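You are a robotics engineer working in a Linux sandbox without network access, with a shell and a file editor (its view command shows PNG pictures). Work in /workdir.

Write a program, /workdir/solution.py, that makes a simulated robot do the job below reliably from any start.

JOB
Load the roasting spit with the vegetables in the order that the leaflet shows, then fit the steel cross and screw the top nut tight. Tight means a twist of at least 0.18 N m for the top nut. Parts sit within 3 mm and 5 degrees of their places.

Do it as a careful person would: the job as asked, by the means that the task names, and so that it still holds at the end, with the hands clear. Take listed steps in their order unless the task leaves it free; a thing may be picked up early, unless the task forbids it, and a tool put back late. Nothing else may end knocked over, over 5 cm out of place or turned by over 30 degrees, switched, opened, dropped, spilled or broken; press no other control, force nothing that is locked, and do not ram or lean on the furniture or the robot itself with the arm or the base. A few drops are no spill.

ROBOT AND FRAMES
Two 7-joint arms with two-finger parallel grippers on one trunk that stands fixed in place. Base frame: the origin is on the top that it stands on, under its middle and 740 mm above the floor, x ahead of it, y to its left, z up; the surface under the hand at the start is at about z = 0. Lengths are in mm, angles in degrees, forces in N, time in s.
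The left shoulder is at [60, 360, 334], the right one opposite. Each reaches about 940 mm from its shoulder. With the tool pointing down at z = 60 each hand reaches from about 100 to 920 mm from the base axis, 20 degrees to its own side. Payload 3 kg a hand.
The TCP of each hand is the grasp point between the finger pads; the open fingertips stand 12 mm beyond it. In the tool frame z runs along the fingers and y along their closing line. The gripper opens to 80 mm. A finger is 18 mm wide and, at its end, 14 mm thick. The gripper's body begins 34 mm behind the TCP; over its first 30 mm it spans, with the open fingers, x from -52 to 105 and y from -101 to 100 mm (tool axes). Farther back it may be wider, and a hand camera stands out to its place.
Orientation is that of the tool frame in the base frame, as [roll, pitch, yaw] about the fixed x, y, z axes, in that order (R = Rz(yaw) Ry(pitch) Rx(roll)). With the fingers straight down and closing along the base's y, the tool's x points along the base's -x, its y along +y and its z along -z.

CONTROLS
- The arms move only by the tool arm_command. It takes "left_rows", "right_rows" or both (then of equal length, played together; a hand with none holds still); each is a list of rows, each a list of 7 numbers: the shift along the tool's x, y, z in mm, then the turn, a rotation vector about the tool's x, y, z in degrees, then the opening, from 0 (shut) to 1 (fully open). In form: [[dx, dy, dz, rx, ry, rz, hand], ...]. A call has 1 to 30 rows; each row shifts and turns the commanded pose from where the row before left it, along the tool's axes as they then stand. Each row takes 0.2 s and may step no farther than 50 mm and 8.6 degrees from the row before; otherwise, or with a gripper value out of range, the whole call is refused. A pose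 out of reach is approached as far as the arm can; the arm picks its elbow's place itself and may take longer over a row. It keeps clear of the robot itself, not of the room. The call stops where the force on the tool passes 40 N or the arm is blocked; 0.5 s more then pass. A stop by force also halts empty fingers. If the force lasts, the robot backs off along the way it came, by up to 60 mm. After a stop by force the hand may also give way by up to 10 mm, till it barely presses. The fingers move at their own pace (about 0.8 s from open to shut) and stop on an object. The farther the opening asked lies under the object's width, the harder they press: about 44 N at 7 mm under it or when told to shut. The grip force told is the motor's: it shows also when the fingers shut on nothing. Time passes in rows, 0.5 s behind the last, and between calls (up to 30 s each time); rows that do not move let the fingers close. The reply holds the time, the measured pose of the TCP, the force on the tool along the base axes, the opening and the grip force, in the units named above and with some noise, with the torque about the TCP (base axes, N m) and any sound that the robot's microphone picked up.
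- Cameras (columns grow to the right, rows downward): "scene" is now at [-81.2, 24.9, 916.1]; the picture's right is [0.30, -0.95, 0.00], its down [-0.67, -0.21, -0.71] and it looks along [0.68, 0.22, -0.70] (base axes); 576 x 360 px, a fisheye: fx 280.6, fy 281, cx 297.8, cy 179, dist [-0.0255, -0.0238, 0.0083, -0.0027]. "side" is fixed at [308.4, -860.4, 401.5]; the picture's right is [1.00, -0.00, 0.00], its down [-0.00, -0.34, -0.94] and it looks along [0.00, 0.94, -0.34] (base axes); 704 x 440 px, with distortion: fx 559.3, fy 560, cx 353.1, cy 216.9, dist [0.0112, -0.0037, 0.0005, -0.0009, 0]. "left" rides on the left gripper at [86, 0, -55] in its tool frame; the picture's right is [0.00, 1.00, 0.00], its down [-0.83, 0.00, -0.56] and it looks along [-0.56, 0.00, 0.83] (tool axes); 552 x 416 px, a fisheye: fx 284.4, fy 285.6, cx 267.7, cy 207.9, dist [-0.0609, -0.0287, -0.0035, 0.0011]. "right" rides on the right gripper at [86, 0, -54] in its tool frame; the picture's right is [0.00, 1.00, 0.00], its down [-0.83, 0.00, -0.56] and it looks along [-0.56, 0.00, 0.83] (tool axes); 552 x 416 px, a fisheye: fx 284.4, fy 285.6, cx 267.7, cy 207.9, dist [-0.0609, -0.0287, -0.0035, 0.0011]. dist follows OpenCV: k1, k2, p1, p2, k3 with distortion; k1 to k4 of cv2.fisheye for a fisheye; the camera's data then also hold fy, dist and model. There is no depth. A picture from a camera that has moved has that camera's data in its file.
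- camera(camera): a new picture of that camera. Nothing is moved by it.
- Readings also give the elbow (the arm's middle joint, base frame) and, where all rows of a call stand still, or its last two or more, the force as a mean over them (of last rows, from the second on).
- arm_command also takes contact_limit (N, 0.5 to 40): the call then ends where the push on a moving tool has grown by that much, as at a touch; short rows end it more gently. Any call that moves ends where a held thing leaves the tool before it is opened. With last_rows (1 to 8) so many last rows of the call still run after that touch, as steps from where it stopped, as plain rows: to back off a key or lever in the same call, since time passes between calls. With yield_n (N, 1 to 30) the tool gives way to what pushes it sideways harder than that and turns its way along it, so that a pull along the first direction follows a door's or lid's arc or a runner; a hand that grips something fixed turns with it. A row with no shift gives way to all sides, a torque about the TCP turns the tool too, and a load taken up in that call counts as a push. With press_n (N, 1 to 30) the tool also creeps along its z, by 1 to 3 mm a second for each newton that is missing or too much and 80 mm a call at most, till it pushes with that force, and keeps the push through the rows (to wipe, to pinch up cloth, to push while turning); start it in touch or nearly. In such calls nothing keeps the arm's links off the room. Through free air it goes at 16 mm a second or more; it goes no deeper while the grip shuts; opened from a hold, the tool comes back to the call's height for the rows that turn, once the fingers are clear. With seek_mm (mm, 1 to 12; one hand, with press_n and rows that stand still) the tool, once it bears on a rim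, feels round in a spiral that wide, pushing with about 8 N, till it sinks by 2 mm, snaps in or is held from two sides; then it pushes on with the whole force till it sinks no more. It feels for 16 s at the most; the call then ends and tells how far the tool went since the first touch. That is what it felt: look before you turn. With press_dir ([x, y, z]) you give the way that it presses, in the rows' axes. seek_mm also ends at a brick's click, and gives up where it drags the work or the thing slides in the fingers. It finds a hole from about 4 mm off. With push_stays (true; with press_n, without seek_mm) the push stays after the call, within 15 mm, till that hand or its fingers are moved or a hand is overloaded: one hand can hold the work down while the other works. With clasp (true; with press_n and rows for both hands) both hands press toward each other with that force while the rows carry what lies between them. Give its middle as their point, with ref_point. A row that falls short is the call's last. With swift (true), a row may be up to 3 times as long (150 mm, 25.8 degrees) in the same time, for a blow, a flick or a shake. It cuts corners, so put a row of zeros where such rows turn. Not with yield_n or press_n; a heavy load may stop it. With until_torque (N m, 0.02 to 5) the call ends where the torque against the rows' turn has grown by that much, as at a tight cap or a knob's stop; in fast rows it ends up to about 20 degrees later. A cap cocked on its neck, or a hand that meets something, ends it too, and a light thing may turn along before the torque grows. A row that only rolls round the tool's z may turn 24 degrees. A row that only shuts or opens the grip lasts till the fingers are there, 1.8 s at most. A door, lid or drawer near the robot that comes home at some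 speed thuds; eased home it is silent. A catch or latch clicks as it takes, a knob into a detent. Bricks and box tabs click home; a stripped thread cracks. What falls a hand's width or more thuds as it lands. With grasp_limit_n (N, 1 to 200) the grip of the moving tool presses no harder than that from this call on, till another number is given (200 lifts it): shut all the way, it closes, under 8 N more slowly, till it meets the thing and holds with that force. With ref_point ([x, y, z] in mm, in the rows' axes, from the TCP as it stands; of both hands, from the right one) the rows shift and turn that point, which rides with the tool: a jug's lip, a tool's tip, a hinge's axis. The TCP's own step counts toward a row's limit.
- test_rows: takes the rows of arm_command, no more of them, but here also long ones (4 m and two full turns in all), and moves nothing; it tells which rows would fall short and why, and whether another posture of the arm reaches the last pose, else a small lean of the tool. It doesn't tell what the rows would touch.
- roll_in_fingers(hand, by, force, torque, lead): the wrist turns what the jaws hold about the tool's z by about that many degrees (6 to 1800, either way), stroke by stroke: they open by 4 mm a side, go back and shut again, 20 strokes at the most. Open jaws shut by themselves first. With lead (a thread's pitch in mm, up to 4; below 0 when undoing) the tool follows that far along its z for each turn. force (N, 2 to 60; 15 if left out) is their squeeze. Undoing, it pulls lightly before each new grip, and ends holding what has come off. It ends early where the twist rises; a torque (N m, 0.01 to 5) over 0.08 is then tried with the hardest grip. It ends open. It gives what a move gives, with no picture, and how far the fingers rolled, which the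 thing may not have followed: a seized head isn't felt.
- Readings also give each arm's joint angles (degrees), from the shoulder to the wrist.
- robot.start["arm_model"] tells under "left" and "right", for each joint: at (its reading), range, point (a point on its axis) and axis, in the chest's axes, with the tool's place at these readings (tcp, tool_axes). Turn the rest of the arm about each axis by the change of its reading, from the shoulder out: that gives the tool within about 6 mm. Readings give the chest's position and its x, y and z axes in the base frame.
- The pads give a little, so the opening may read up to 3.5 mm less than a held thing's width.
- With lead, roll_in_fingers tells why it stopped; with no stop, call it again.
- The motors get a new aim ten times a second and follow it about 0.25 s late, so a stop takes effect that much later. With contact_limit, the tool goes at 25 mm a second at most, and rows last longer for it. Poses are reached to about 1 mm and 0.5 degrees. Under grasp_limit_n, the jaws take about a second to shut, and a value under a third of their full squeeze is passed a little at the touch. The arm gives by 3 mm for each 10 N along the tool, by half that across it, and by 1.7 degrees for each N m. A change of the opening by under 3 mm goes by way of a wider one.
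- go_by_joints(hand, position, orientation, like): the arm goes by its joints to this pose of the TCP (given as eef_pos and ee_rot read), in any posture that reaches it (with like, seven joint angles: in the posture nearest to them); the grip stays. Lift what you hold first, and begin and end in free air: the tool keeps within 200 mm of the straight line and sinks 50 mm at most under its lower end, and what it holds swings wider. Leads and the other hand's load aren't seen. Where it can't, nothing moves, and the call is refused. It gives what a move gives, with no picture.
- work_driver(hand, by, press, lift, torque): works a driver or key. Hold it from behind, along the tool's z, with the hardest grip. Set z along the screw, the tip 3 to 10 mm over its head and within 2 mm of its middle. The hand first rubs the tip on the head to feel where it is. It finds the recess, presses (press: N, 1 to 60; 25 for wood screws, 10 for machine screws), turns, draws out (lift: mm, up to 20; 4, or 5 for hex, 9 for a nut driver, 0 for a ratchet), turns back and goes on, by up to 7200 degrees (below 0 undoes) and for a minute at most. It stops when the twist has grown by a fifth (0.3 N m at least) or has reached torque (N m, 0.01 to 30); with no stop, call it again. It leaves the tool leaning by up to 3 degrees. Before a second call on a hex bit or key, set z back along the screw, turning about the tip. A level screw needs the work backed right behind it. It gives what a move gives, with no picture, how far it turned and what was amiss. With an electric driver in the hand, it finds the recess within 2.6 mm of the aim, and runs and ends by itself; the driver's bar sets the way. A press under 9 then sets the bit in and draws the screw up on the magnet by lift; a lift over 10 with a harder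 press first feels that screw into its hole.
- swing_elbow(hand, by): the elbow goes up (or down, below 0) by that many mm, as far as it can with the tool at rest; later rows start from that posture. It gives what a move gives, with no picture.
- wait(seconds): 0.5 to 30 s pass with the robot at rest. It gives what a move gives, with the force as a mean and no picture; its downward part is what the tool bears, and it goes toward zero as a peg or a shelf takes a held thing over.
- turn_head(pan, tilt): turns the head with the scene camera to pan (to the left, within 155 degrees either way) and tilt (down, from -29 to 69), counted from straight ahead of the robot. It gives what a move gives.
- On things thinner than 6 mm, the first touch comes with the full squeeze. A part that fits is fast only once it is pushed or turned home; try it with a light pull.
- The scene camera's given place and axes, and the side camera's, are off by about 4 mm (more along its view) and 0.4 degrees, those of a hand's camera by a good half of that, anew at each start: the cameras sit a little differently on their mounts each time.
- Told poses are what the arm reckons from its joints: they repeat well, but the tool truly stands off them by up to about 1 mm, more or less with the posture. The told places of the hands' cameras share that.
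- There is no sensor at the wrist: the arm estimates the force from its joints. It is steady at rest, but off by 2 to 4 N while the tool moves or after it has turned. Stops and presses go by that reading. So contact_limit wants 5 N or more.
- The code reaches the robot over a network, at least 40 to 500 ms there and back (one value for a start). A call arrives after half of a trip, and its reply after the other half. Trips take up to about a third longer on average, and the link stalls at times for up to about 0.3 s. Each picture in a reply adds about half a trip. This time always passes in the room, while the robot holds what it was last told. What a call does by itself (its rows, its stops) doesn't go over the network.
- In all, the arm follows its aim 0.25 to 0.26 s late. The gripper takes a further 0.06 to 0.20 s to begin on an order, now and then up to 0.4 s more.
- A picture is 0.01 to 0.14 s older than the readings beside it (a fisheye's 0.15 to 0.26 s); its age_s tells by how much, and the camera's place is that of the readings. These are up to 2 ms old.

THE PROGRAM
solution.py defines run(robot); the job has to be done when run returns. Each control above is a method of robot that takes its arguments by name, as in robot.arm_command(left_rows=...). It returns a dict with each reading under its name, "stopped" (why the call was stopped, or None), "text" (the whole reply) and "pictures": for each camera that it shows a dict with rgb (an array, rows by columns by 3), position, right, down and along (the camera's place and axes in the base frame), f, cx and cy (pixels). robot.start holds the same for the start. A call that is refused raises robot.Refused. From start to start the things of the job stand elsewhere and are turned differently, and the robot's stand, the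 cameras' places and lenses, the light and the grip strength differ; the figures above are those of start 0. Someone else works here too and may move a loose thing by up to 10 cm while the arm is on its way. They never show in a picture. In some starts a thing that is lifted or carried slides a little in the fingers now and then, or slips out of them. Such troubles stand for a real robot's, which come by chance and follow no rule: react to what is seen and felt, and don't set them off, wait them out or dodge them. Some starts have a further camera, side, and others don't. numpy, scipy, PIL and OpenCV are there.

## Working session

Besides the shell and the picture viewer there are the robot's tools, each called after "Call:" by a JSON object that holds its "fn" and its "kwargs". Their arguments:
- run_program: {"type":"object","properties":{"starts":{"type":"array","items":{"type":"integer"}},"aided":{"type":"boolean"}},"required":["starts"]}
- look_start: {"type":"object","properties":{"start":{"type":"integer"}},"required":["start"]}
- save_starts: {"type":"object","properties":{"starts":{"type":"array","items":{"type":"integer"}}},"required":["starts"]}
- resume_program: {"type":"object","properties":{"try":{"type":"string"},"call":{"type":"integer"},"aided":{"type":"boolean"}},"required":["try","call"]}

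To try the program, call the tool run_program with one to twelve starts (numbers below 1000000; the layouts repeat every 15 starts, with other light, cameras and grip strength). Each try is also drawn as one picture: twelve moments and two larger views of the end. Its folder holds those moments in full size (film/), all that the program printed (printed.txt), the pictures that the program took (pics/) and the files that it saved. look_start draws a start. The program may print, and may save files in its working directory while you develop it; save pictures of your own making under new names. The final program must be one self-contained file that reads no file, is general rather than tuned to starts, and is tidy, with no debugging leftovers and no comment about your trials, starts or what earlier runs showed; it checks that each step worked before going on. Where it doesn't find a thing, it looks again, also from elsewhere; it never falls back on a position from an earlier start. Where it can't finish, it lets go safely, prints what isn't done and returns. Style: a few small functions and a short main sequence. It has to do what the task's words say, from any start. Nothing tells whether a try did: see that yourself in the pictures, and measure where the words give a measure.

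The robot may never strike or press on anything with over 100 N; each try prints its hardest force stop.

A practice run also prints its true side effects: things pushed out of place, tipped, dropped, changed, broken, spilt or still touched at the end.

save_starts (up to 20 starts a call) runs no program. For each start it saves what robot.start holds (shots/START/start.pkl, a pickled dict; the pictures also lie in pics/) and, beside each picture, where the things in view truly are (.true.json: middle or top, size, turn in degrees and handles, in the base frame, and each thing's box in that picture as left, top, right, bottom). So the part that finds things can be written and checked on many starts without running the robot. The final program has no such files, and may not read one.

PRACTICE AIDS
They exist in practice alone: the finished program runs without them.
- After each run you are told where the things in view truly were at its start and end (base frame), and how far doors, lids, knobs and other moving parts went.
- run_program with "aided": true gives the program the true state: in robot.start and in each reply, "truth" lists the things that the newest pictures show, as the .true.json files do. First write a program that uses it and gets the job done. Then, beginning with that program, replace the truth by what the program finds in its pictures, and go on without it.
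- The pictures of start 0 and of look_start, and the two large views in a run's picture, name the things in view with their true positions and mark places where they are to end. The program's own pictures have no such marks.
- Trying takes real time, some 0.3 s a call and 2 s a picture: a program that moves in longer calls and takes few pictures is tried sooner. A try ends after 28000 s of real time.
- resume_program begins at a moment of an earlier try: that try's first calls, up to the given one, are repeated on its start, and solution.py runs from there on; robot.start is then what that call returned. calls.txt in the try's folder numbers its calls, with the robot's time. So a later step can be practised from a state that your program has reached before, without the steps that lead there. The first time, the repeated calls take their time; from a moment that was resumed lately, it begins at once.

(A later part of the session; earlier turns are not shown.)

```bash
cd /workdir; ls; wc -l src/*.py; cat mk.sh; cat dev/log.py; cat src/a_vision.py
```

```text
__pycache__
dev
mk.sh
old
pics
runs
shots
solution.py
src
start0
v
  330 src/a_vision.py
  255 src/b_hand.py
  181 src/c_table.py
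  267 src/d_job.py
 1033 total
#!/bin/sh
cd /workdir; cat src/a_vision.py src/b_hand.py src/c_table.py src/d_job.py $* dev/log.py > solution.py; python -m py_compile solution.py


# ---- development log
import pickle as _pk, time as _tm
np.set_printoptions(precision=1, suppress=True, linewidth=200)
_out=[]
_print=print
def note(*a):
    if not _out: _out.append(open('log.txt','w'))
    _print(*a,file=_out[0],flush=True)
def print(*a): _print(*a); note('PRINT',*a)
class _Robot:
    def __init__(s,r): s.r=r; s.start=r.start; s.Refused=r.Refused; s.n=0; s.log=[]; s.t=_tm.time(); s.truth={}
    def __getattr__(s,name):
        def call(**kw):
            r=getattr(s.r,name)(**kw); s.n+=1
            s.log.append((s.n,name,kw,{k:v for k,v in r.items() if k!='pictures'}))
            h=kw.get('hand') or ('left' if 'left_rows' in kw else 'right')
            ex=[l for l in r['text'].split('\n') if not any(w in l.split(':')[0] for w in('clock','eef_pos','ee_rot','_force','mean force','_moment','_width','joint angles','_elbow','chest','head pan','allow a turn'))]
            o={k:v for k,v in kw.items() if 'rows' not in k}
            if h+'_eef_pos' in r: note('   #%d %.0fs/%.0f %s %s'%(s.n,r['clock'],_tm.time()-s.t,name[:4],h[0]),o or '',r[h+'_eef_pos'],r[h+'_ee_rot'],'F',r[h+'_force'],'Mz',r[h+'_moment'][2],'w',r[h+'_gripper_width'],r[h+'_grasp_force'],'q',[round(q) for q in r[h+'_joint angles']],*ex)
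            else: note('   #%d %s'%(s.n,name),o or h,*(ex if name!='camera' else []))
            return r
        return call
_look=Hand.look
def _logged_look(self):
    p=_look(self); self.robot.log.append((self.robot.n,'look',self.side,dict(position=p.position,axes=p.axes,hand=self.measured(),error=self.camera_error,width=self.reading('gripper_width')))); return p
Hand.look=_logged_look
_run=run
def run(robot):
    r=_Robot(robot)
    try: _run(r)
    finally: _pk.dump(r.log,open('log.pkl','wb'))
"""Load the roasting spit as its leaflet shows, fit the steel cross and tighten the top nut.

A pose is [x, y, z, yaw, tilt, roll] in mm and degrees: of a thing's middle, or of a hand's TCP.
A hand with all angles at 0 points down, its camera looking along +x; a tilt below 0 brings the camera on top.
"""
import contextlib
import copy
import itertools
from dataclasses import dataclass, replace

import cv2
import numpy as np
from scipy.optimize import linear_sum_assignment
from scipy.spatial import KDTree
from scipy.spatial.transform import Rotation

X, Y, Z, YAW, TILT, ROLL = range(6)
SAFE = 225  # a TCP at this height clears everything on the table
PLAY = 18   # the fingers open this much wider than a thing


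# ---------------------------------------------------------------- geometry and shapes

def pose(*values):
    return np.r_[values + (0.0,) * 6][:6]


def axes(p):
    return Rotation.from_euler('ZYX', p[..., 3:6] * [1, -1, 1], degrees=True).as_matrix()


def placed(points, p):
    """Points of a thing at one pose, or at each of several."""
    return np.asarray(points, float) @ np.swapaxes(axes(p), -1, -2) + p[..., None, :3]


def pose_of(position, matrix):
    yaw, tilt, roll = np.arctan2(matrix[[1, 2, 2], [0, 0, 1]], [matrix[0, 0], np.hypot(*matrix[:2, 0]), matrix[2, 2]])
    return np.r_[position, np.degrees([yaw, tilt, roll])]


def joined(frame, p):
    """A pose given in a frame, as seen from outside that frame."""
    return pose_of(placed([p[:3]], frame)[0], axes(frame) @ axes(p))


def inverse(p):
    return pose_of(-p[:3] @ axes(p), axes(p).T)


def raised(p, by):
    return p + pose(0, 0, by)


def apart(p, q):
    """Level distance."""
    return np.linalg.norm(p[..., :2] - q[..., :2], axis=-1)


def tipped(p):
    return axes(p)[2, 2] < 0.97


def polar(radius, angle):
    return radius * np.array([np.cos(np.radians(angle)), np.sin(np.radians(angle))])


def round_body(*profile, at=(0, 0)):
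    """Points of a body of revolution whose profile is given as (radius, z) pairs."""
    return np.array([[*(at + polar(r, a)), z] for r, z in profile for a in range(0, 360, 6)])


def rod(radius, bottom, top, *ends, at=(0, 0)):
    return round_body(*[(radius, z) for z in np.linspace(bottom, top, 8)], *ends, at=at)


def block(length, width, height):
    """Points on the two level faces of a block."""
    steps = np.linspace(-0.5, 0.5, 31)
    return np.array([[x * length, y * width, z * height] for z in (-0.5, 0.5) for x in steps for y in steps])


@dataclass(eq=False)
class Shape:
    name: str
    width: float        # where the fingers take it
    height: float
    colour: tuple       # lowest and highest hue, saturation and brightness
    pieces: list        # convex clouds of points whose outlines show as edges
    least: float        # the share of the outline that must show
    period: float = 0   # the turn after which it looks the same again; 0 if round
    pinch: float = 0    # how far above its middle the fingers take it

    @property
    def radius(self):
        return apart(np.concatenate(self.pieces), pose()).max()


def vegetable(name, width, flat, height, colour):
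    profile = [(np.sqrt(width ** 2 - (width ** 2 - flat ** 2) * t * t) / 2, t * height / 2) for t in np.linspace(-1, 1, 13)]
    return Shape(name, width, height, colour, [round_body(*profile), round_body(profile[-1]), round_body((4.8, height / 2))], 0.45)


DARK = (-90, 0, 0), (270, 1, 0.45)
BLACK = (-90, 0, 0), (270, 0.4, 0.45)
ANY = (-90, 0, 0), (270, 1, 9)
SOCKETS = [polar(58, a) for a in (45, 135, 225, 315)]   # far left, near left, near right, far right
PAN_FLOOR, SOCKET_TOP, SKEWER_TOP, POST_TOP = 12, 38.2, 162, 176
POST = rod(4, 40, POST_TOP - 3, (2.5, POST_TOP))
PAN = Shape('pan', 198, 0, ANY, [round_body((98.7, 27))] + [round_body((11.1, SOCKET_TOP), at=s) for s in SOCKETS], 0.25, 90)
LEAFLET = Shape('leaflet', 428, 0, ANY, [block(302, 428, 0)], 0.4)
BOARD = Shape('board', 222, 8, ((85, 0.25, 0.05), (145, 1, 9)), [block(296, 222, 8)], 0.35, 180)
RACK = Shape('rack', 60, 34, ((20, 0.45, 0.1), (40, 1, 9)), [block(219.5, 59.7, 34)], 0.5, 180)
SLEEVE = Shape('sleeve', 18, 135, DARK, [rod(9, -67.5, 67.5)], 0.55, pinch=55.5)
SKEWER = Shape('skewer', 6, 150, ANY, [rod(3, -71, 71, (1, -75), (1, 75))], 0.25, pinch=55)
POTATO = vegetable('potato', 40, 25.2, 38, ((36, 0.3, 0.1), (65, 1, 9)))
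CARROT = vegetable('carrot', 31.6, 31.4, 28, ((5, 0.45, 0.1), (36, 1, 9)))
ONION = vegetable('onion', 40, 23.4, 34, ((-60, 0.18, 0.05), (3, 1, 9)))
CROSS = Shape('cross', 28, 19, ANY, [round_body((14, 9.5)), round_body((4.4, 9.5))]
              + [round_body((r, -2.5), at=s) for s in SOCKETS for r in (11, 3.6)]
              + [placed(block(96, 12, 0), pose(0, 0, -3.5, a)) for a in (45, 135)], 0.42, 90, pinch=4.5)
NUT = Shape('nut', 33, 20, BLACK, [round_body((16.5, -4), (16.5, 10))], 0.7, pinch=3)
RODS, VEGETABLES = (SLEEVE, SKEWER), (POTATO, CARROT, ONION)


def fallen_rod(shape, p):
    return shape in RODS and tipped(p)


# ---------------------------------------------------------------- seeing

class Picture:
    """A white-balanced fisheye picture with the strength and direction of its edges."""

    def __init__(self, data):
        self.position = np.array(data['position'], float)
        self.axes = Rotation.from_matrix(np.transpose([data['right'], data['down'], data['along']])).as_matrix()
        self.focal, self.centre = np.array([data['f'], data['fy']]), np.array([data['cx'], data['cy']])
        self.lens = [*data['dist'][::-1], 1]
        rgb = cv2.GaussianBlur(np.float32(data['rgb']), (0, 0), 0.8)
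        grey = rgb.min(axis=2)
        self.rgb = rgb = rgb / np.median(rgb[grey >= np.percentile(grey, 85)], axis=0)
        self.hsv = cv2.cvtColor(rgb + 0.03, cv2.COLOR_RGB2HSV)
        self.hsv[..., 0] = (self.hsv[..., 0] + 90) % 360 - 90
        down, right = np.gradient(rgb, axis=(0, 1))
        edges = ((right + 1j * down) ** 2).sum(axis=2)
        self.edges, self.noise = np.dstack([edges.real, edges.imag]), 10 * np.median(abs(edges))
        grain = sum(e / (abs(e) + self.noise) for e in (edges, cv2.GaussianBlur(self.edges, (0, 0), 1) @ [1, 1j])) / 2
        self.grain = np.pad(grain[1:-1, 1:-1], 1)

    def moved(self, position, camera_axes):
        other = copy.copy(self)
        other.position, other.axes = position, camera_axes
        return other

    def corrected(self, error):
        """The same picture with its camera shifted and turned along its own axes."""
        return self.moved(self.position + self.axes @ error[:3], self.axes @ axes(error)) if error.any() else self

    def project(self, points):
        """Pixels of points, as complex numbers: column + 1j * row."""
        x, y, z = np.moveaxis(np.float32((points - self.position) @ self.axes), -1, 0)
        off_axis = np.hypot(x, y) + 1e-6
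        angle = np.minimum(np.arctan2(off_axis, z), 1.3)
        scale = angle * np.polyval(self.lens, angle ** 2) / off_axis
        return x * scale * self.focal[0] + self.centre[0] + 1j * (y * scale * self.focal[1] + self.centre[1])

    def shows(self, points):
        """Whether the points lie in the part of a hand camera's picture that the fingers leave clear."""
        pixels = self.project(points)
        off_centre = (pixels - complex(*self.centre)) / self.focal[0]
        return np.all((pixels.imag > 0) & (off_centre.imag < 0.26) & (abs(off_centre) < 0.85))

    def facing(self, shape, p):
        """The pieces of a shape that show, and how much they tell: a vegetable shows one cut face at most."""
        if shape not in VEGETABLES:
            return shape.pieces, 1
        eye = (self.position - p[:3]) @ axes(p)
        if abs(eye[Z]) - shape.height / 2 < 0.25 * np.linalg.norm(eye):
            return shape.pieces[:1], 0.8
        return [piece * np.sign(eye[Z]) for piece in shape.pieces], 1

    def outline(self, shape, p):
        """Points along the outlines of a shape and a step further along each, in the shape's own axes."""
        points, further = [], []
        for piece in self.facing(shape, p)[0]:
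            pixels = self.project(placed(piece, p))
            hull = cv2.convexHull(np.float32(np.c_[pixels.real, pixels.imag]), returnPoints=False).ravel()
            hull = np.r_[hull, hull[0]]
            run = np.r_[0, np.cumsum(abs(np.diff(pixels[hull])))]
            stations = np.linspace(0, run[-1], int(4 * run[-1] ** 0.5) + 1, endpoint=False)
            for out, step in (points, 0), (further, 0.3):
                out.append(np.transpose([np.interp(stations + step, run, c) for c in piece[hull].T]))
        return np.array([np.concatenate(points), np.concatenate(further)])

    def trace(self, outline, p):
        """Pixels and normals of an outline."""
        pixels, further = (self.project(placed(points, p)) for points in outline)
        return pixels, 1j * np.exp(1j * np.angle(further - pixels))

    def follows(self, outline, poses, probes):
        """How well the edges follow an outline at each pose: 1 fully, 0 by chance."""
        pixels, normals = self.trace(outline[:, ::outline.shape[1] // probes + 1], poses)
        return (lookup(self.grain, pixels) * normals.conj() ** 2).real.sum(axis=1) / max(pixels.shape[1], 1)

    def match(self, shape, poses, probes=120):
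        """How well the shape shows at each pose."""
        cells = np.rint((poses - np.median(poses, axis=0)) / [150, 150, 150, 30, 30, 30]) @ 40.0 ** np.arange(6)
        scores = np.zeros(len(poses))
        for cell in cells == np.unique(cells)[:, None]:
            usual = poses[cell].mean(axis=0)
            outline = self.outline(shape, usual)
            scores[cell] = self.follows(outline, poses[cell], probes) * self.facing(shape, usual)[1]
            if fallen_rod(shape, usual):
                scores[cell] -= self.unlike_rod(shape, outline, poses[cell], probes)
        return scores

    def unlike_rod(self, shape, outline, poses, probes):
        """What speaks against a fallen rod: edges that run on past its ends or, for a skewer, unlike ground on its sides."""
        ends = outline[:, abs(abs(outline[0, :, Z]) - shape.height / 2 + 22) < 14]
        beyond = self.follows(ends + np.sign(ends) * [0, 0, 40], poses, probes // 2)
        sides = [[(x, 0, z) for z in np.linspace(-60, 60, probes // 5)] for x in (-8, 8)]
        one, other = (lookup(self.rgb, self.project(placed(side, poses))) for side in sides)
        border = np.mean(abs(one - other).sum(axis=2) > 0.15 * (one + other).sum(axis=2), axis=1)
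        return np.maximum(beyond, 0) + 0.4 * border * (shape is SKEWER)

    def nearest_edges(self, pixels, normals, span):
        """The strongest edge within span pixels along each normal, and its weight."""
        steps = np.arange(-span, span + 0.05, 0.1)
        probes = pixels[:, None] + normals[:, None] * steps
        edges = cv2.remap(self.edges, np.float32(probes.real), np.float32(probes.imag), cv2.INTER_CUBIC)
        strength = np.maximum((edges @ [1, 1j] * normals[:, None].conj() ** 2).real, 0)
        best, peak = steps[strength.argmax(axis=1)], strength.max(axis=1)
        return pixels + normals * best, peak / (peak + self.noise) * (abs(best) < span - 0.05)

    def coloured(self, shape, points):
        """The share of the shape's colour round each point."""
        return lookup(cv2.blur(cv2.inRange(self.hsv, *shape.colour) / 255, (7, 7)), self.project(points))

    def filled(self, shape, p):
        """Whether the shape's colour fills most of its outline."""
        inner = np.multiply.outer([0.4, 0.6, 0.8], self.outline(shape, p)[0])
        return self.coloured(shape, placed(inner, p)).mean() > 0.5


def lookup(image, pixels):
    rows, columns = image.shape[:2]
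    return image[np.clip(np.rint(pixels.imag), 0, rows - 1).astype(int), np.clip(np.rint(pixels.real), 0, columns - 1).astype(int)]


def around(p, *ranges):
    """A grid of poses round p; each range is (coordinate, reach, step)."""
    offsets = [np.zeros(1)] * 6
    for coordinate, reach, step in ranges:
        offsets[coordinate] = step * np.arange(-(reach // step), reach // step + 1)
    return p + np.stack(np.meshgrid(*offsets, indexing='ij'), axis=-1).reshape(-1, 6)


def alongside(p, *ranges):
    """Like around, but the shifts turn with the yaw of each pose."""
    poses = around(pose(0, 0, *p[2:]), *ranges)
    spots = complex(*p[:2]) + poses[:, :2] @ [1, 1j] * np.exp(1j * np.radians(poses[:, YAW]))
    return np.c_[spots.real, spots.imag, poses[:, 2:]]


def refine(pictures, shape, p, free, spans=(4, 2.5, 1.5)):
    """Fit the free coordinates of a pose to the edges; gives the pose and the share of the outline that fits.

    Six more coordinates behind the pose stand for an error in the camera's mount."""
    select = np.eye(len(p))[list(free)]
    for span in spans:
        seen = []
        for picture in pictures:
            outline = picture.outline(shape, p)
            pixels, normals = picture.corrected(p[6:]).trace(outline, p)
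            seen.append((picture, outline[0], normals, *picture.nearest_edges(pixels, normals, span)))
        weights = np.concatenate([s[-1] for s in seen])
        distances = np.concatenate([np.linalg.norm(placed(s[1], p) - s[0].position, axis=1) for s in seen])

        def misfit(change):
            trial = p + change @ select
            return np.concatenate([((picture.corrected(trial[6:]).project(placed(points, trial)) - edges) / normals).real
                                   for picture, points, normals, edges, _ in seen])

        change = robust_fit(misfit, weights, len(select))
        quality = np.mean(weights * (abs(misfit(change)) < np.maximum(1, 200 / distances)))
        p = p + change @ select
    return p, quality * np.mean([picture.facing(shape, p)[1] for picture in pictures])


def robust_fit(misfit, weights, size):
    """The small change that brings most of the misfits to zero."""
    start, change = misfit(np.zeros(size)), np.zeros(size)
    slopes = np.transpose([(misfit(step) - start) / 0.1 for step in 0.1 * np.eye(size)])
    for scale in np.geomspace(3, 0.4, 12):
        trust = weights / (1 + ((start + slopes @ change) / scale) ** 2)
        change = -np.linalg.solve(slopes.T * trust @ slopes + 0.1 * np.eye(size), slopes.T * trust @ start)
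    return change


def fits(pictures, shape, poses, free, most=1):
    """Refine those of the poses at which the shape shows best; gives pairs of pose and quality."""
    def match(some, probes=120):
        return np.mean([picture.match(shape, some, probes) for picture in pictures], axis=0)

    if len(poses) > 30000:
        poses = poses[np.argsort(match(poses, 16))[-10000:]]
    scores, found = match(poses) if len(poses) else [0], []
    while np.max(scores) > 0.15 and len(found) < most + 3:
        best = poses[scores.argmax()]
        p, quality = refine(pictures, shape, best, free)
        if fallen_rod(shape, best): note('R',shape.name,len(pictures),best,round(scores.max(),2))
        found.append((best, scores.max()) if fallen_rod(shape, best) else (p, quality))
        scores[apart(poses, best) < (50 if fallen_rod(shape, best) else 10 + shape.width / 2)] = 0
    return found


def find(pictures, shape, *guesses, most=1):
    """The poses at which the shape shows well enough, the best first.

    Each guess is some poses and their free coordinates; the likeliest guess comes first."""
    ranked = [(0.06 * rank - quality, *p) for rank, guess in enumerate(guesses) for p, quality in fits(pictures, shape, *guess, most)
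              if (note('      fit', shape.name, len(pictures), p, round(quality, 2), pictures[0].filled(shape, p)) if quality > 0.3 and not fallen_rod(shape,p) else 0) or 1
              if quality > (0.45 if fallen_rod(shape, p) else shape.least)
              and np.mean([picture.filled(shape, p) for picture in pictures]) > 0.5]
    found = []
    for p in np.reshape(sorted(ranked), (-1, 7))[:, 1:]:
        if all(apart(p, other) > 25 for other in found):
            found.append(p)
    return found[:most]
```

```bash
cd /workdir; cat src/b_hand.py; cat src/c_table.py
```

```text
# ---------------------------------------------------------------- moving

class Setback(Exception):
    """A step did not work and is to be tried again."""


class Stuck(Exception):
    """The job cannot go on."""


class Hand:
    """One arm. It keeps count of its commanded pose, since rows are steps from that pose."""

    DOWN = np.diag([-1.0, 1, -1])
    CAMERA = np.array([-85.7, 0, 55])

    def __init__(self, robot, side):
        self.robot, self.side, self.reply = robot, side, robot.start
        self.shoulder = np.add(robot.start['chest position'], robot.start['arm_model'][side]['point'][0])
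        self.pose = self.measured()
        self.opening = self.reading('gripper_width')
        self.camera_error = pose()
        self.pan = None     # the pan's pose as this arm reckons it
        self.load = None    # the thing in the fingers
        self.held = None    # its pose in the hand's frame
        self.grasp = None   # the pose at which the hand took it

    def reading(self, name):
        return self.reply[f'{self.side}_{name}']

    def measured(self):
        tool = Rotation.from_euler('xyz', self.reading('ee_rot'), degrees=True).as_matrix()
        return self.unwound(pose_of(self.reading('eef_pos'), tool @ self.DOWN))

    def bearing(self, p):
        return np.angle(complex(*(p[:2] - self.shoulder[:2])), deg=True)

    def unwound(self, p):
        """The same pose with its yaw nearest to the middle of the wrist's range."""
        middle = self.bearing(p) + 45
        return pose(*p[:3], middle + (p[YAW] - middle + 180) % 360 - 180, *p[4:])

    def reaches(self, p):
        """Whether the arm can come down on this pose with its elbow up, and that not far out to the left."""
        up, outward = axes(p)[:, 2], np.r_[polar(1, self.bearing(p)), 0]
        across = outward - up * (up @ outward)
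        wrist = p[:3] + 207 * up - 88 * across / np.linalg.norm(across) - self.shoulder
        if np.hypot(*wrist[:2]) < 222 or np.linalg.norm(wrist) > 690 or not -85 < p[YAW] - self.bearing(p) < 165:
            return False
        lifted = complex(np.hypot(*wrist[:2]), wrist[Z] + max(self.safe_height() - p[Z], 0))
        elbow = 327 * np.cos(np.angle(lifted) + np.arccos(min((abs(lifted) ** 2 + 327 ** 2 - 393 ** 2) / (654 * abs(lifted)), 1)))
        return self.shoulder[Y] + elbow * wrist[Y] / lifted.real < max(450, p[Y])

    def room(self, p, points, opening):
        """The distance of each point from the hand at this pose."""
        gap = opening / 2
        boxes = np.array([[(-9, gap, -12), (9, gap + 14, 34)], [(-11, gap, 10), (11, gap + 28, 34)],      # fingers
                          [(-20, 0, 34), (20, 101, 100)], [(-31, 0, 43), (31, 101, 100)],                 # body
                          [(-115, 0, 50), (52, 20, 95)], [(-50, 0, 100), (50, 50, 260)]])                 # camera, wrist
        local = axes(p).T @ (points - p[:3]).T
        local[Y] = abs(local[Y])
        return ((local - np.clip(local, boxes[:, 0, :, None], boxes[:, 1, :, None])) ** 2).sum(axis=1).min(axis=0) ** 0.5

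    def path(self, way, step, turn):
        """Poses from the present one through those of the way, on arcs round the shoulder."""
        path = [self.pose]
        for goal in way:
            start = path[-1]
            here, there = (complex(*(p[:2] - self.shoulder[:2])) for p in (start, goal))
            length = np.hypot(abs(np.log(there / here)) * max(abs(here), abs(there)), goal[Z] - start[Z])
            count = int(max(length / step, np.linalg.norm((goal - start)[3:]) / turn)) + 1
            for share in np.arange(1, count + 1) / count:
                spot = complex(*self.shoulder[:2]) + here * (there / here) ** share
                path.append(np.r_[spot.real, spot.imag, (start + (goal - start) * share)[2:]])
        return path

    def rows(self, path):
        tools = axes(np.array(path)) @ self.DOWN
        rows = [[*(before.T @ shift[:3]), *Rotation.from_matrix(before.T @ after).as_rotvec(degrees=True), min(self.opening / 80, 1)]
                for shift, before, after in zip(np.diff(path, axis=0), tools, tools[1:])]
        return {f'{self.side}_rows': np.array(rows).tolist()}

    def can_go(self, *way):
        return 'fall short' not in self.robot.test_rows(**self.rows(self.path(way, 150, 45)))['text']

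    def first_in_reach(self, poses):
        return next((p for p in itertools.islice(poses, 8) if self.can_go(*self.route(p))), None)

    def take_reply(self, reply):
        """Bring the counted pose toward the measured one; tells whether the call ran to its end."""
        self.reply = reply
        arrived = not reply['stopped'] and 'out of reach' not in reply['text']
        error = self.measured() - self.pose
        self.pose = self.pose + error * np.where(arrived & (abs(error) < [2, 2, 2, 1, 1, 1]), 0.2, 1)
        if self.load:
            self.load.pose = joined(self.pose, self.held)
            if not self.feels(self.load.shape):
                self.load = None
                raise Setback('it slipped out of the fingers')
        return arrived

    def try_move(self, *way, step=45, **options):
        way += way[-1:]
        while way:
            path = self.path(way, step, 7.5)
            path, way = path[:31], path[31:]
            reply = self.robot.arm_command(**self.rows(path), **options)
            self.pose = path[-1]
            if not self.take_reply(reply):
                return False
        return True

    def move(self, *way, **options):
        if not self.try_move(*way, **options):
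            raise Setback(f'the {self.side} arm stopped short')

    def feel_way(self, goal, slack):
        """Go gently toward the goal till something is in the way; tells whether the hand got within slack of it."""
        while True:
            start = self.pose
            if self.try_move(goal, step=4, contact_limit=9) or np.linalg.norm((goal - self.pose)[:3]) < slack:
                return True
            if np.linalg.norm((start - self.pose)[:3]) < 3:
                return False

    def press(self, force, **options):
        self.try_move(self.pose, press_n=force, press_dir=(-axes(self.pose)[2] @ self.DOWN).tolist(), **options)

    def safe_height(self):
        return SAFE + (max(np.linalg.norm(self.held[:3]) + self.load.shape.height / 2 - 30, 0) if self.load else 0)

    def route(self, goal):
        """Up, across and down."""
        return [raised(p, max(self.safe_height() - p[Z], 0)) for p in (self.pose, goal)] + [goal]

    def travel(self, goal):
        for stage in self.path(self.route(goal), 300, 360):
            if abs(stage - self.pose).max() > 1:
                self.move(stage)
                self.right_elbow()

    def right_elbow(self):
        """Undo the sideways drift of the elbow that rows bring about."""
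        angles = self.reading('joint angles')
        if abs(angles[2]) > 12 and self.pose[Z] > self.safe_height() - 5:
            like = [(angles[0] + angles[2] + 180) % 360 - 180, angles[1] * np.cos(np.radians(angles[2])), 0, *angles[3:]]
            with contextlib.suppress(self.robot.Refused):
                self.take_reply(self.robot.go_by_joints(
                    hand=self.side, position=self.reading('eef_pos'), orientation=self.reading('ee_rot'), like=like))

    def back_off(self):
        if not self.load and not self.opening:
            self.grip(self.reading('gripper_width') + PLAY)
        self.travel(self.route(self.pose)[0])

    def park(self):
        self.travel(pose(self.shoulder[X] + 340, self.shoulder[Y], 750, 0, 20))

    def grip(self, opening):
        self.opening = opening
        self.take_reply(self.robot.arm_command(**self.rows([self.pose] * 2)))

    def feels(self, shape):
        return 0.85 * shape.width - 2 < self.reading('gripper_width') < shape.width + 3

    def take(self, thing, grasp):
        self.move(hover(grasp), hover(grasp, 40))
        if not self.feel_way(grasp, 7):
            raise Setback('something is in the way of the fingers')
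        self.grip(0)
        if not self.feels(thing.shape):
            raise Setback('the fingers missed it')
        self.load, self.held, self.grasp = thing, squared(joined(inverse(self.measured()), thing.pose), thing.shape), grasp
        thing.lost = True
        note('load', self.held)
        if thing.shape in RODS and not tipped(thing.pose):    # plumb, it comes off the rack without binding
            foot = joined(thing.pose, pose(0, 0, -thing.shape.height / 2))
            self.move(self.unwound(joined(pose(*foot[:4]), joined(inverse(foot), grasp))))

    def let_go(self):
        self.load = None
        if not self.opening:
            self.grip(self.reading('gripper_width') + PLAY)
        self.move(hover(self.pose), step=25)

    def set_down(self, goal):
        self.travel(raised(goal, 60))
        if not self.feel_way(goal, 8):
            raise Setback('something is in the way where it was to be set down')
        self.load.lost = False
        self.let_go()

    def lower(self, goal, seek):
        """Lower the load to the goal, feeling for the hole where it bears on a rim."""
        for _ in range(3):
            if self.feel_way(goal, 18 if self.load.shape in RODS + VEGETABLES else 3):
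                return
            self.press(8, seek_mm=seek)
            goal = pose(*self.pose[:2], min(goal[Z], self.pose[Z]), *goal[3:])
        raise Setback('it does not go home')

    def tighten(self):
        self.press(6)
        self.load, self.opening = None, NUT.width + PLAY
        for _ in range(5):
            self.take_reply(self.robot.roll_in_fingers(hand=self.side, by=1080, force=20, torque=0.3, lead=1.25))
            if 'rose to the torque' in self.reply['text']:
                return
        raise Stuck('the nut does not get tight')

    def load_has_slid(self, picture):
        """Whether the load shows clearly better elsewhere in the fingers than where it was; takes note of that."""
        to_hand, slides = inverse(self.measured()), around(pose(), (X, 8, 1), (Z, 14, 1), (TILT, 25, 1))
        picture = picture.moved(placed([picture.position], to_hand)[0], axes(to_hand) @ picture.axes)
        poses = np.c_[placed([self.held[:3]], slides)[:, 0], (self.held + slides)[:, 3:]]
        scores = picture.match(self.load.shape, poses)
        slid = scores.max() > scores[(abs(slides) < pose(3, 1, 3, 1, 5, 1)).all(axis=1)].max() + 0.1
        note('held', self.load.shape.name, self.held, slides[scores.argmax()], scores.max(), slid)
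        if slid:
            self.held = poses[scores.argmax()]
        return slid

    def look(self):
        picture = Picture(self.robot.camera(camera=self.side)['pictures'][self.side])
        return picture.moved(placed([self.CAMERA], self.measured())[0], picture.axes).corrected(self.camera_error)

    def view(self, spot, yaw, tilt, aside=0, above=0):
        """The pose from which the camera has a spot of the table in the clear part of its picture."""
        p = pose(0, 0, self.safe_height() + above, yaw, tilt)
        camera = placed([self.CAMERA], p)[0]
        p[:2] = spot[:2] - camera[:2] - polar(camera[Z] * np.tan(np.radians(tilt + 21)), yaw) + polar(aside, yaw + 90)
        return self.unwound(p)


def hover(p, by=60):
    return p + pose(*axes(p)[:, 2] * by)


def holds(shape):
    """The poses that a thing can have in the hand's frame when it is taken."""
    hands = [pose(0, 0, shape.pinch, 0, tilt) for tilt in (-80, -64, -54, -46, -40, -32, -24, -12, 0, 20, 30, 40, 60, 80)]
    hands += [pose(0, 0, along, 0, tilt) for along in (28, 0) for tilt in (-80, -64, 60, 80) if shape in RODS]
    hands += [pose(0, 0, 0, 0, 0, 90)] if shape in VEGETABLES else []
    return [inverse(hover(p, 5)) for p in hands]


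def squared(p, shape):
    """The pose of a thing in the hand once the fingers have centred it."""
    up = axes(p)[:, 2]
    if abs(up[Y]) > 0.7:
        return pose(p[X], 0, p[Z], 0, 0, 90)
    tilted = pose(p[X], 0, p[Z], 0, np.degrees(np.arctan(-up[X] / up[Z])))
    return joined(tilted, pose(0, 0, 0, (joined(inverse(tilted), p)[YAW] + 45) % 90 - 45 if shape.period else 0))


# ---------------------------------------------------------------- what is on the table

STOCK = {BOARD: 1, RACK: 1, SLEEVE: 1, SKEWER: 4, POTATO: 4, CARROT: 4, ONION: 4, CROSS: 1, NUT: 1}
NOWHERE = pose(-9999)
RACK_SLOTS = {SLEEVE: ([82], 34), SKEWER: ([-85, -45, -5, 35], 6)}     # places along the rack, height of the foot


@dataclass(eq=False)
class Thing:
    shape: Shape
    pose: np.ndarray
    lost: bool = False      # not seen at that pose any more
    pictures: list = None   # the last close pictures of it

    def points(self):
        return placed(np.concatenate(self.shape.pieces)[1::4], self.pose)

    def pinpoint(self, pictures):
        """Fix the pose with close pictures from two or more sides."""
        shape, p, free = self.shape, self.pose, (X, Y, Z, YAW, ROLL)
        if shape in RODS and tipped(p):
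            guesses = [(alongside(pose(*p[:2], 27, p[YAW], 0, 90), (X, 24, 2), (Z, 24, 3), (YAW, 12, 2), (ROLL, 21, 3)), free)]
            for _ in range(3):
                guesses = [(alongside(line, (X, 3, 1), (Y, 16, 4), (Z, 6, 2), (YAW, 2, 1), (ROLL, 6, 1.5)), free)
                           for guess in guesses for line, _ in fits(pictures, shape, *guess)[:1]]
        elif shape in RODS:
            guesses = [(around(p, (X, 4, 1), (Y, 4, 1), (TILT, 3, 0.7), (ROLL, 3, 0.7)), (X, Y, TILT, ROLL))]
        elif shape in VEGETABLES:
            guesses = [(around(pose(*p[:4]), (X, 6, 1), (Y, 6, 1), (Z, 10, 2)), (X, Y, Z))]
            for ball, _ in fits(pictures, shape, around(pose(*p[:4], 0, 90), (X, 8, 2), (Y, 8, 2), (Z, 9, 3), (YAW, 90, 30)), free):
                guesses.append((around(pose(*ball[:4], 0, 55), (X, 2, 1.5), (Y, 2, 1.5), (Z, 2, 2), (YAW, 180, 6), (ROLL, 35, 5)), free))
        else:
            guesses = [(around(p, (X, 6, 1), (Y, 6, 1), (Z, 10, 2)), range(6 if shape is CROSS else 3))]
        found = find(pictures, shape, *guesses)
        self.pose, self.lost = (found[0], False) if found else (p, True)


def mouth(shape):
    """The height at which the foot of a part meets the spit."""
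    return SOCKET_TOP if shape is SKEWER else SKEWER_TOP if shape in VEGETABLES else POST_TOP


class Table:
    """The pan, the parts fitted to it (in the pan's frame) and the loose things, as last seen."""

    def __init__(self, shoulders):
        self.pan, self.fitted = None, []
        self.loose = [Thing(shape, NOWHERE, lost=True) for shape, count in STOCK.items() for _ in range(count)]
        self.trunk = [rod(45, 0, 400)] + [rod(85, 0, 400, at=shoulder[:2]) for shoulder in shoulders]
        self.tried = []     # hand poses already used for the present part

    def all(self, *shapes, lost=(False, True)):
        return [thing for thing in self.loose if thing.shape in shapes and thing.lost in lost]

    def known(self, *shapes):
        return self.all(*shapes, lost=[False])

    def missing(self, shape):
        return self.all(shape, lost=[True])

    def spit(self):
        """The shape of the pan with what shows of its load from above."""
        tops = {tuple(socket): [ring] for socket, ring in zip(SOCKETS, PAN.pieces[1:])}
        for part in self.fitted:
            if part.shape in VEGETABLES:
                tops[tuple(part.pose[:2])] = [placed(piece, part.pose) for piece in part.shape.pieces[:2]]
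        return replace(PAN, pieces=sum(tops.values(), PAN.pieces[:1] + [POST] * (not self.fitted)))

    def level(self, points):
        """The height of the surface under each point."""
        level = np.where(apart(points, self.pan) < PAN.width / 2, PAN_FLOOR, 0.0)
        for thing in self.all(BOARD, RACK):
            inside = abs(placed(points[:, :3], inverse(thing.pose))) < thing.shape.pieces[0].max(axis=0)
            level[inside[:, X] & inside[:, Y]] = thing.shape.height
        return level

    def standing(self, shape, centre, reach):
        """The poses round the centre in which a thing may stand, and the coordinates that one picture tells."""
        step = reach / (45 if shape in (BOARD, RACK) else 75)
        poses = around(pose(*centre[:2]), (X, reach, step), (Y, reach, step), (YAW, shape.period / 2, 4))
        poses[:, Z] = self.level(poses) + shape.height / 2 if shape not in (BOARD, RACK) else shape.height / 2
        return poses, (X, Y, YAW, TILT, ROLL) if shape is CROSS else (X, Y, YAW)

    def racked(self, shape, centre, reach):
        slots, foot = RACK_SLOTS[shape]
        feet = [joined(rack.pose, pose(x, 0, foot - RACK.height / 2)) for rack in self.all(RACK) for x in np.outer(slots, (1, -1)).flat]
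        poses = np.reshape([around(p, (Y, 2, 1), (X, 2, 1), (TILT, 2, 1), (ROLL, 2, 1)) for p in feet if apart(p, centre) < reach + 100], (-1, 6))
        return np.c_[placed([[0, 0, shape.height / 2]], poses)[:, 0], poses[:, 3:]] if len(poses) else poses, (TILT, ROLL)

    def lying(self, shape, centre, reach):
        across, along, turn = (2, 12, 2.5) if shape in RODS else (3, 3, 15)
        poses = alongside(pose(*centre[:2], 0, 0, 0, 90), (X, reach, across), (Y, reach, along), (YAW, 90, turn))
        poses = poses[apart(poses, centre) < reach]
        poses[:, Z] = self.level(poses) + shape.width / 2
        return poses, (X, Y, YAW)

    def find_pan(self, picture):
        """Find the pan and the leaflet behind it in a picture of the whole table."""
        for self.pan in find([picture], replace(PAN, least=0.6), (around(pose(300, 100), (X, 210, 5), (Y, 500, 5), (YAW, 45, 5)), (X, Y, YAW))):
            behind = around(pose(610, self.pan[Y] + 40, 127, 0, 55), (X, 60, 5), (Y, 150, 5), (YAW, 8, 2), (TILT, 8, 2))
            self.loose += [Thing(LEAFLET, p) for p in find([picture], LEAFLET, (behind, (X, Y, YAW, TILT)))]
        return self.pan is not None

    def update(self, picture, centre, reach, first=False):
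        """Find anew the things round the centre, and those that are missing."""
        astray = [thing.shape for thing in self.loose if thing.lost and not first or tipped(thing.pose)]
        for thing in self.loose:
            thing.lost |= apart(thing.pose, centre) + thing.shape.radius < reach and picture.shows(thing.points())
        for shape in filter(self.missing, STOCK):
            rests = [self.racked if shape in RODS else self.standing]
            if shape in astray:
                rests += [self.lying] * (shape in RODS + VEGETABLES) + [self.standing] * (shape is SLEEVE)
            guesses = [self.likely(picture, shape, *rest(shape, centre, reach)) for rest in rests]
            found = find([picture], shape, *guesses, most=len(self.missing(shape)))
            missing = self.missing(shape)
            for p, thing in zip(*linear_sum_assignment(np.reshape([apart(p, t.pose) ** 0.5 for p in found for t in missing], (-1, len(missing))))):
                missing[thing].pose, missing[thing].lost = found[p], False

    def likely(self, picture, shape, poses, free):
        """Leave out the poses that are taken or that do not show the shape's colour."""
        taken = [thing.pose for thing in self.known(shape, SLEEVE, CROSS)] + [joined(self.pan, pose(*at)) for at in SOCKETS + [(0, 0)]]
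        poses = poses[picture.coloured(shape, poses[:, :3]) > 0.3]
        return poses[np.min([apart(poses, p) for p in taken], axis=0) > 25], free

    def obstacles(self, but=None):
        """Clouds of points to keep clear of. The last is a wall, as near to the left of the board as it may be."""
        spit = PAN.pieces + [POST] + [part.points() for part in self.fitted]
        pegs = [placed(rod(4, 17, 49, at=(x, 0))[::10], rack.pose) for rack in self.all(RACK) for x in (-82, 82)]
        left = max([self.pan[Y] + 480] + [t.points()[:, Y].max() + (95 if t.shape is BOARD else 40) for t in self.loose])
        wall = np.array([[x, left, z] for x in range(0, 700, 30) for z in range(0, 600, 30)])
        return [placed(points, self.pan) for points in spit] + [t.points() for t in self.loose if t is not but and t.pose[Z] < 150] + pegs + self.trunk + [wall]

    def tries(self, p):
        return sum(np.linalg.norm(p - q) < 40 for q in self.tried)

    def has_room(self, hand, p):
        return hand.room(p, np.concatenate(self.obstacles()), 80).min() > 3

    def hand_poses(self, hand, thing, held):
        """The poses at which a hand has room to hold a thing in this way, the best first."""
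        clouds, options = self.obstacles(but=thing), []
        points, starts = np.concatenate(clouds), np.cumsum([0] + [len(cloud) for cloud in clouds[:-1]])
        for spin, flip in itertools.product(range(0, 360, thing.shape.period or 15), (0, 180)):
            p = hand.unwound(joined(joined(thing.pose, pose(0, 0, 0, spin, 0, flip)), inverse(held)))
            if abs(p[ROLL]) < 17 and (-53 < p[TILT] < 29 or p[Z] > 100 and -70 < p[TILT] < 55) and hand.reaches(p):
                floor = self.level(p[None])[0]
                p[Z] = max(p[Z], floor + abs(axes(p)[2]) @ [9, thing.shape.width / 2 + 14, 12] - 3)     # the fingertips may just touch down
                room = np.minimum(*(hand.room(q, points, thing.shape.width + PLAY) for q in (p, hover(p))))
                room[points[:, Z] < floor + 1] = np.inf
                crowding = np.exp(-np.minimum.reduceat(room, starts) / 8).sum() + self.tries(p)
                if room.min() > 3:
                    options.append((crowding + abs(p[YAW] - hand.bearing(p) - 20) / 400 + abs(p[ROLL]) / 15, p))
        return [p for _, p in sorted(options, key=lambda option: option[0])]

    def adjusted(self, hand, thing, held, grasp):
        """A planned grasp, brought up to date with what was last seen."""
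        grasps = [p for p in self.hand_poses(hand, thing, held) if np.linalg.norm(p - grasp) < 30]
        if thing.lost or not grasps:
            raise Setback('things are not where they were seen before')
        return min(grasps, key=lambda p: np.linalg.norm(p - grasp))

    def seatings(self, hand, part, held):
        """The poses at which a hand can let go of a part on the spit, with the spike short of its palm."""
        seat = joined(self.pan, part.pose)
        short = max(mouth(part.shape) - 29 - joined(seat, inverse(held))[Z], 10 if part.shape is NUT else 0.5)
        if part.shape is NUT and abs(held[TILT]) > 6:
            return []
        return self.hand_poses(hand, Thing(part.shape, raised(seat, short)), held)

    def free_spots(self, hand, thing):
        """Poses like that of the thing on level spots that have room for it, the nearest to the pan first."""
        spots = around(pose(*self.pan[:2], 0, *thing.pose[3:]), (X, 200, 28), (Y, 450, 28))
        spots = spots[(spots[:, X] > 180) & (apart(spots, hand.shoulder) > 240) & (apart(spots, hand.shoulder) < 720)]
        points, body = np.concatenate(self.obstacles()), thing.points() - thing.pose[:3]
        others = KDTree(points[(points[:, Z] > BOARD.height) | (self.level(points) != BOARD.height), :2])
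        for spot in spots[np.argsort(apart(spots, self.pan))]:
            levels = self.level(body + spot[:3])
            if np.ptp(levels) == 0 and levels[0] <= BOARD.height and others.query(body[:, :2] + spot[:2])[0].min() > 15:
                yield raised(spot, levels[0] - body[:, Z].min())
```

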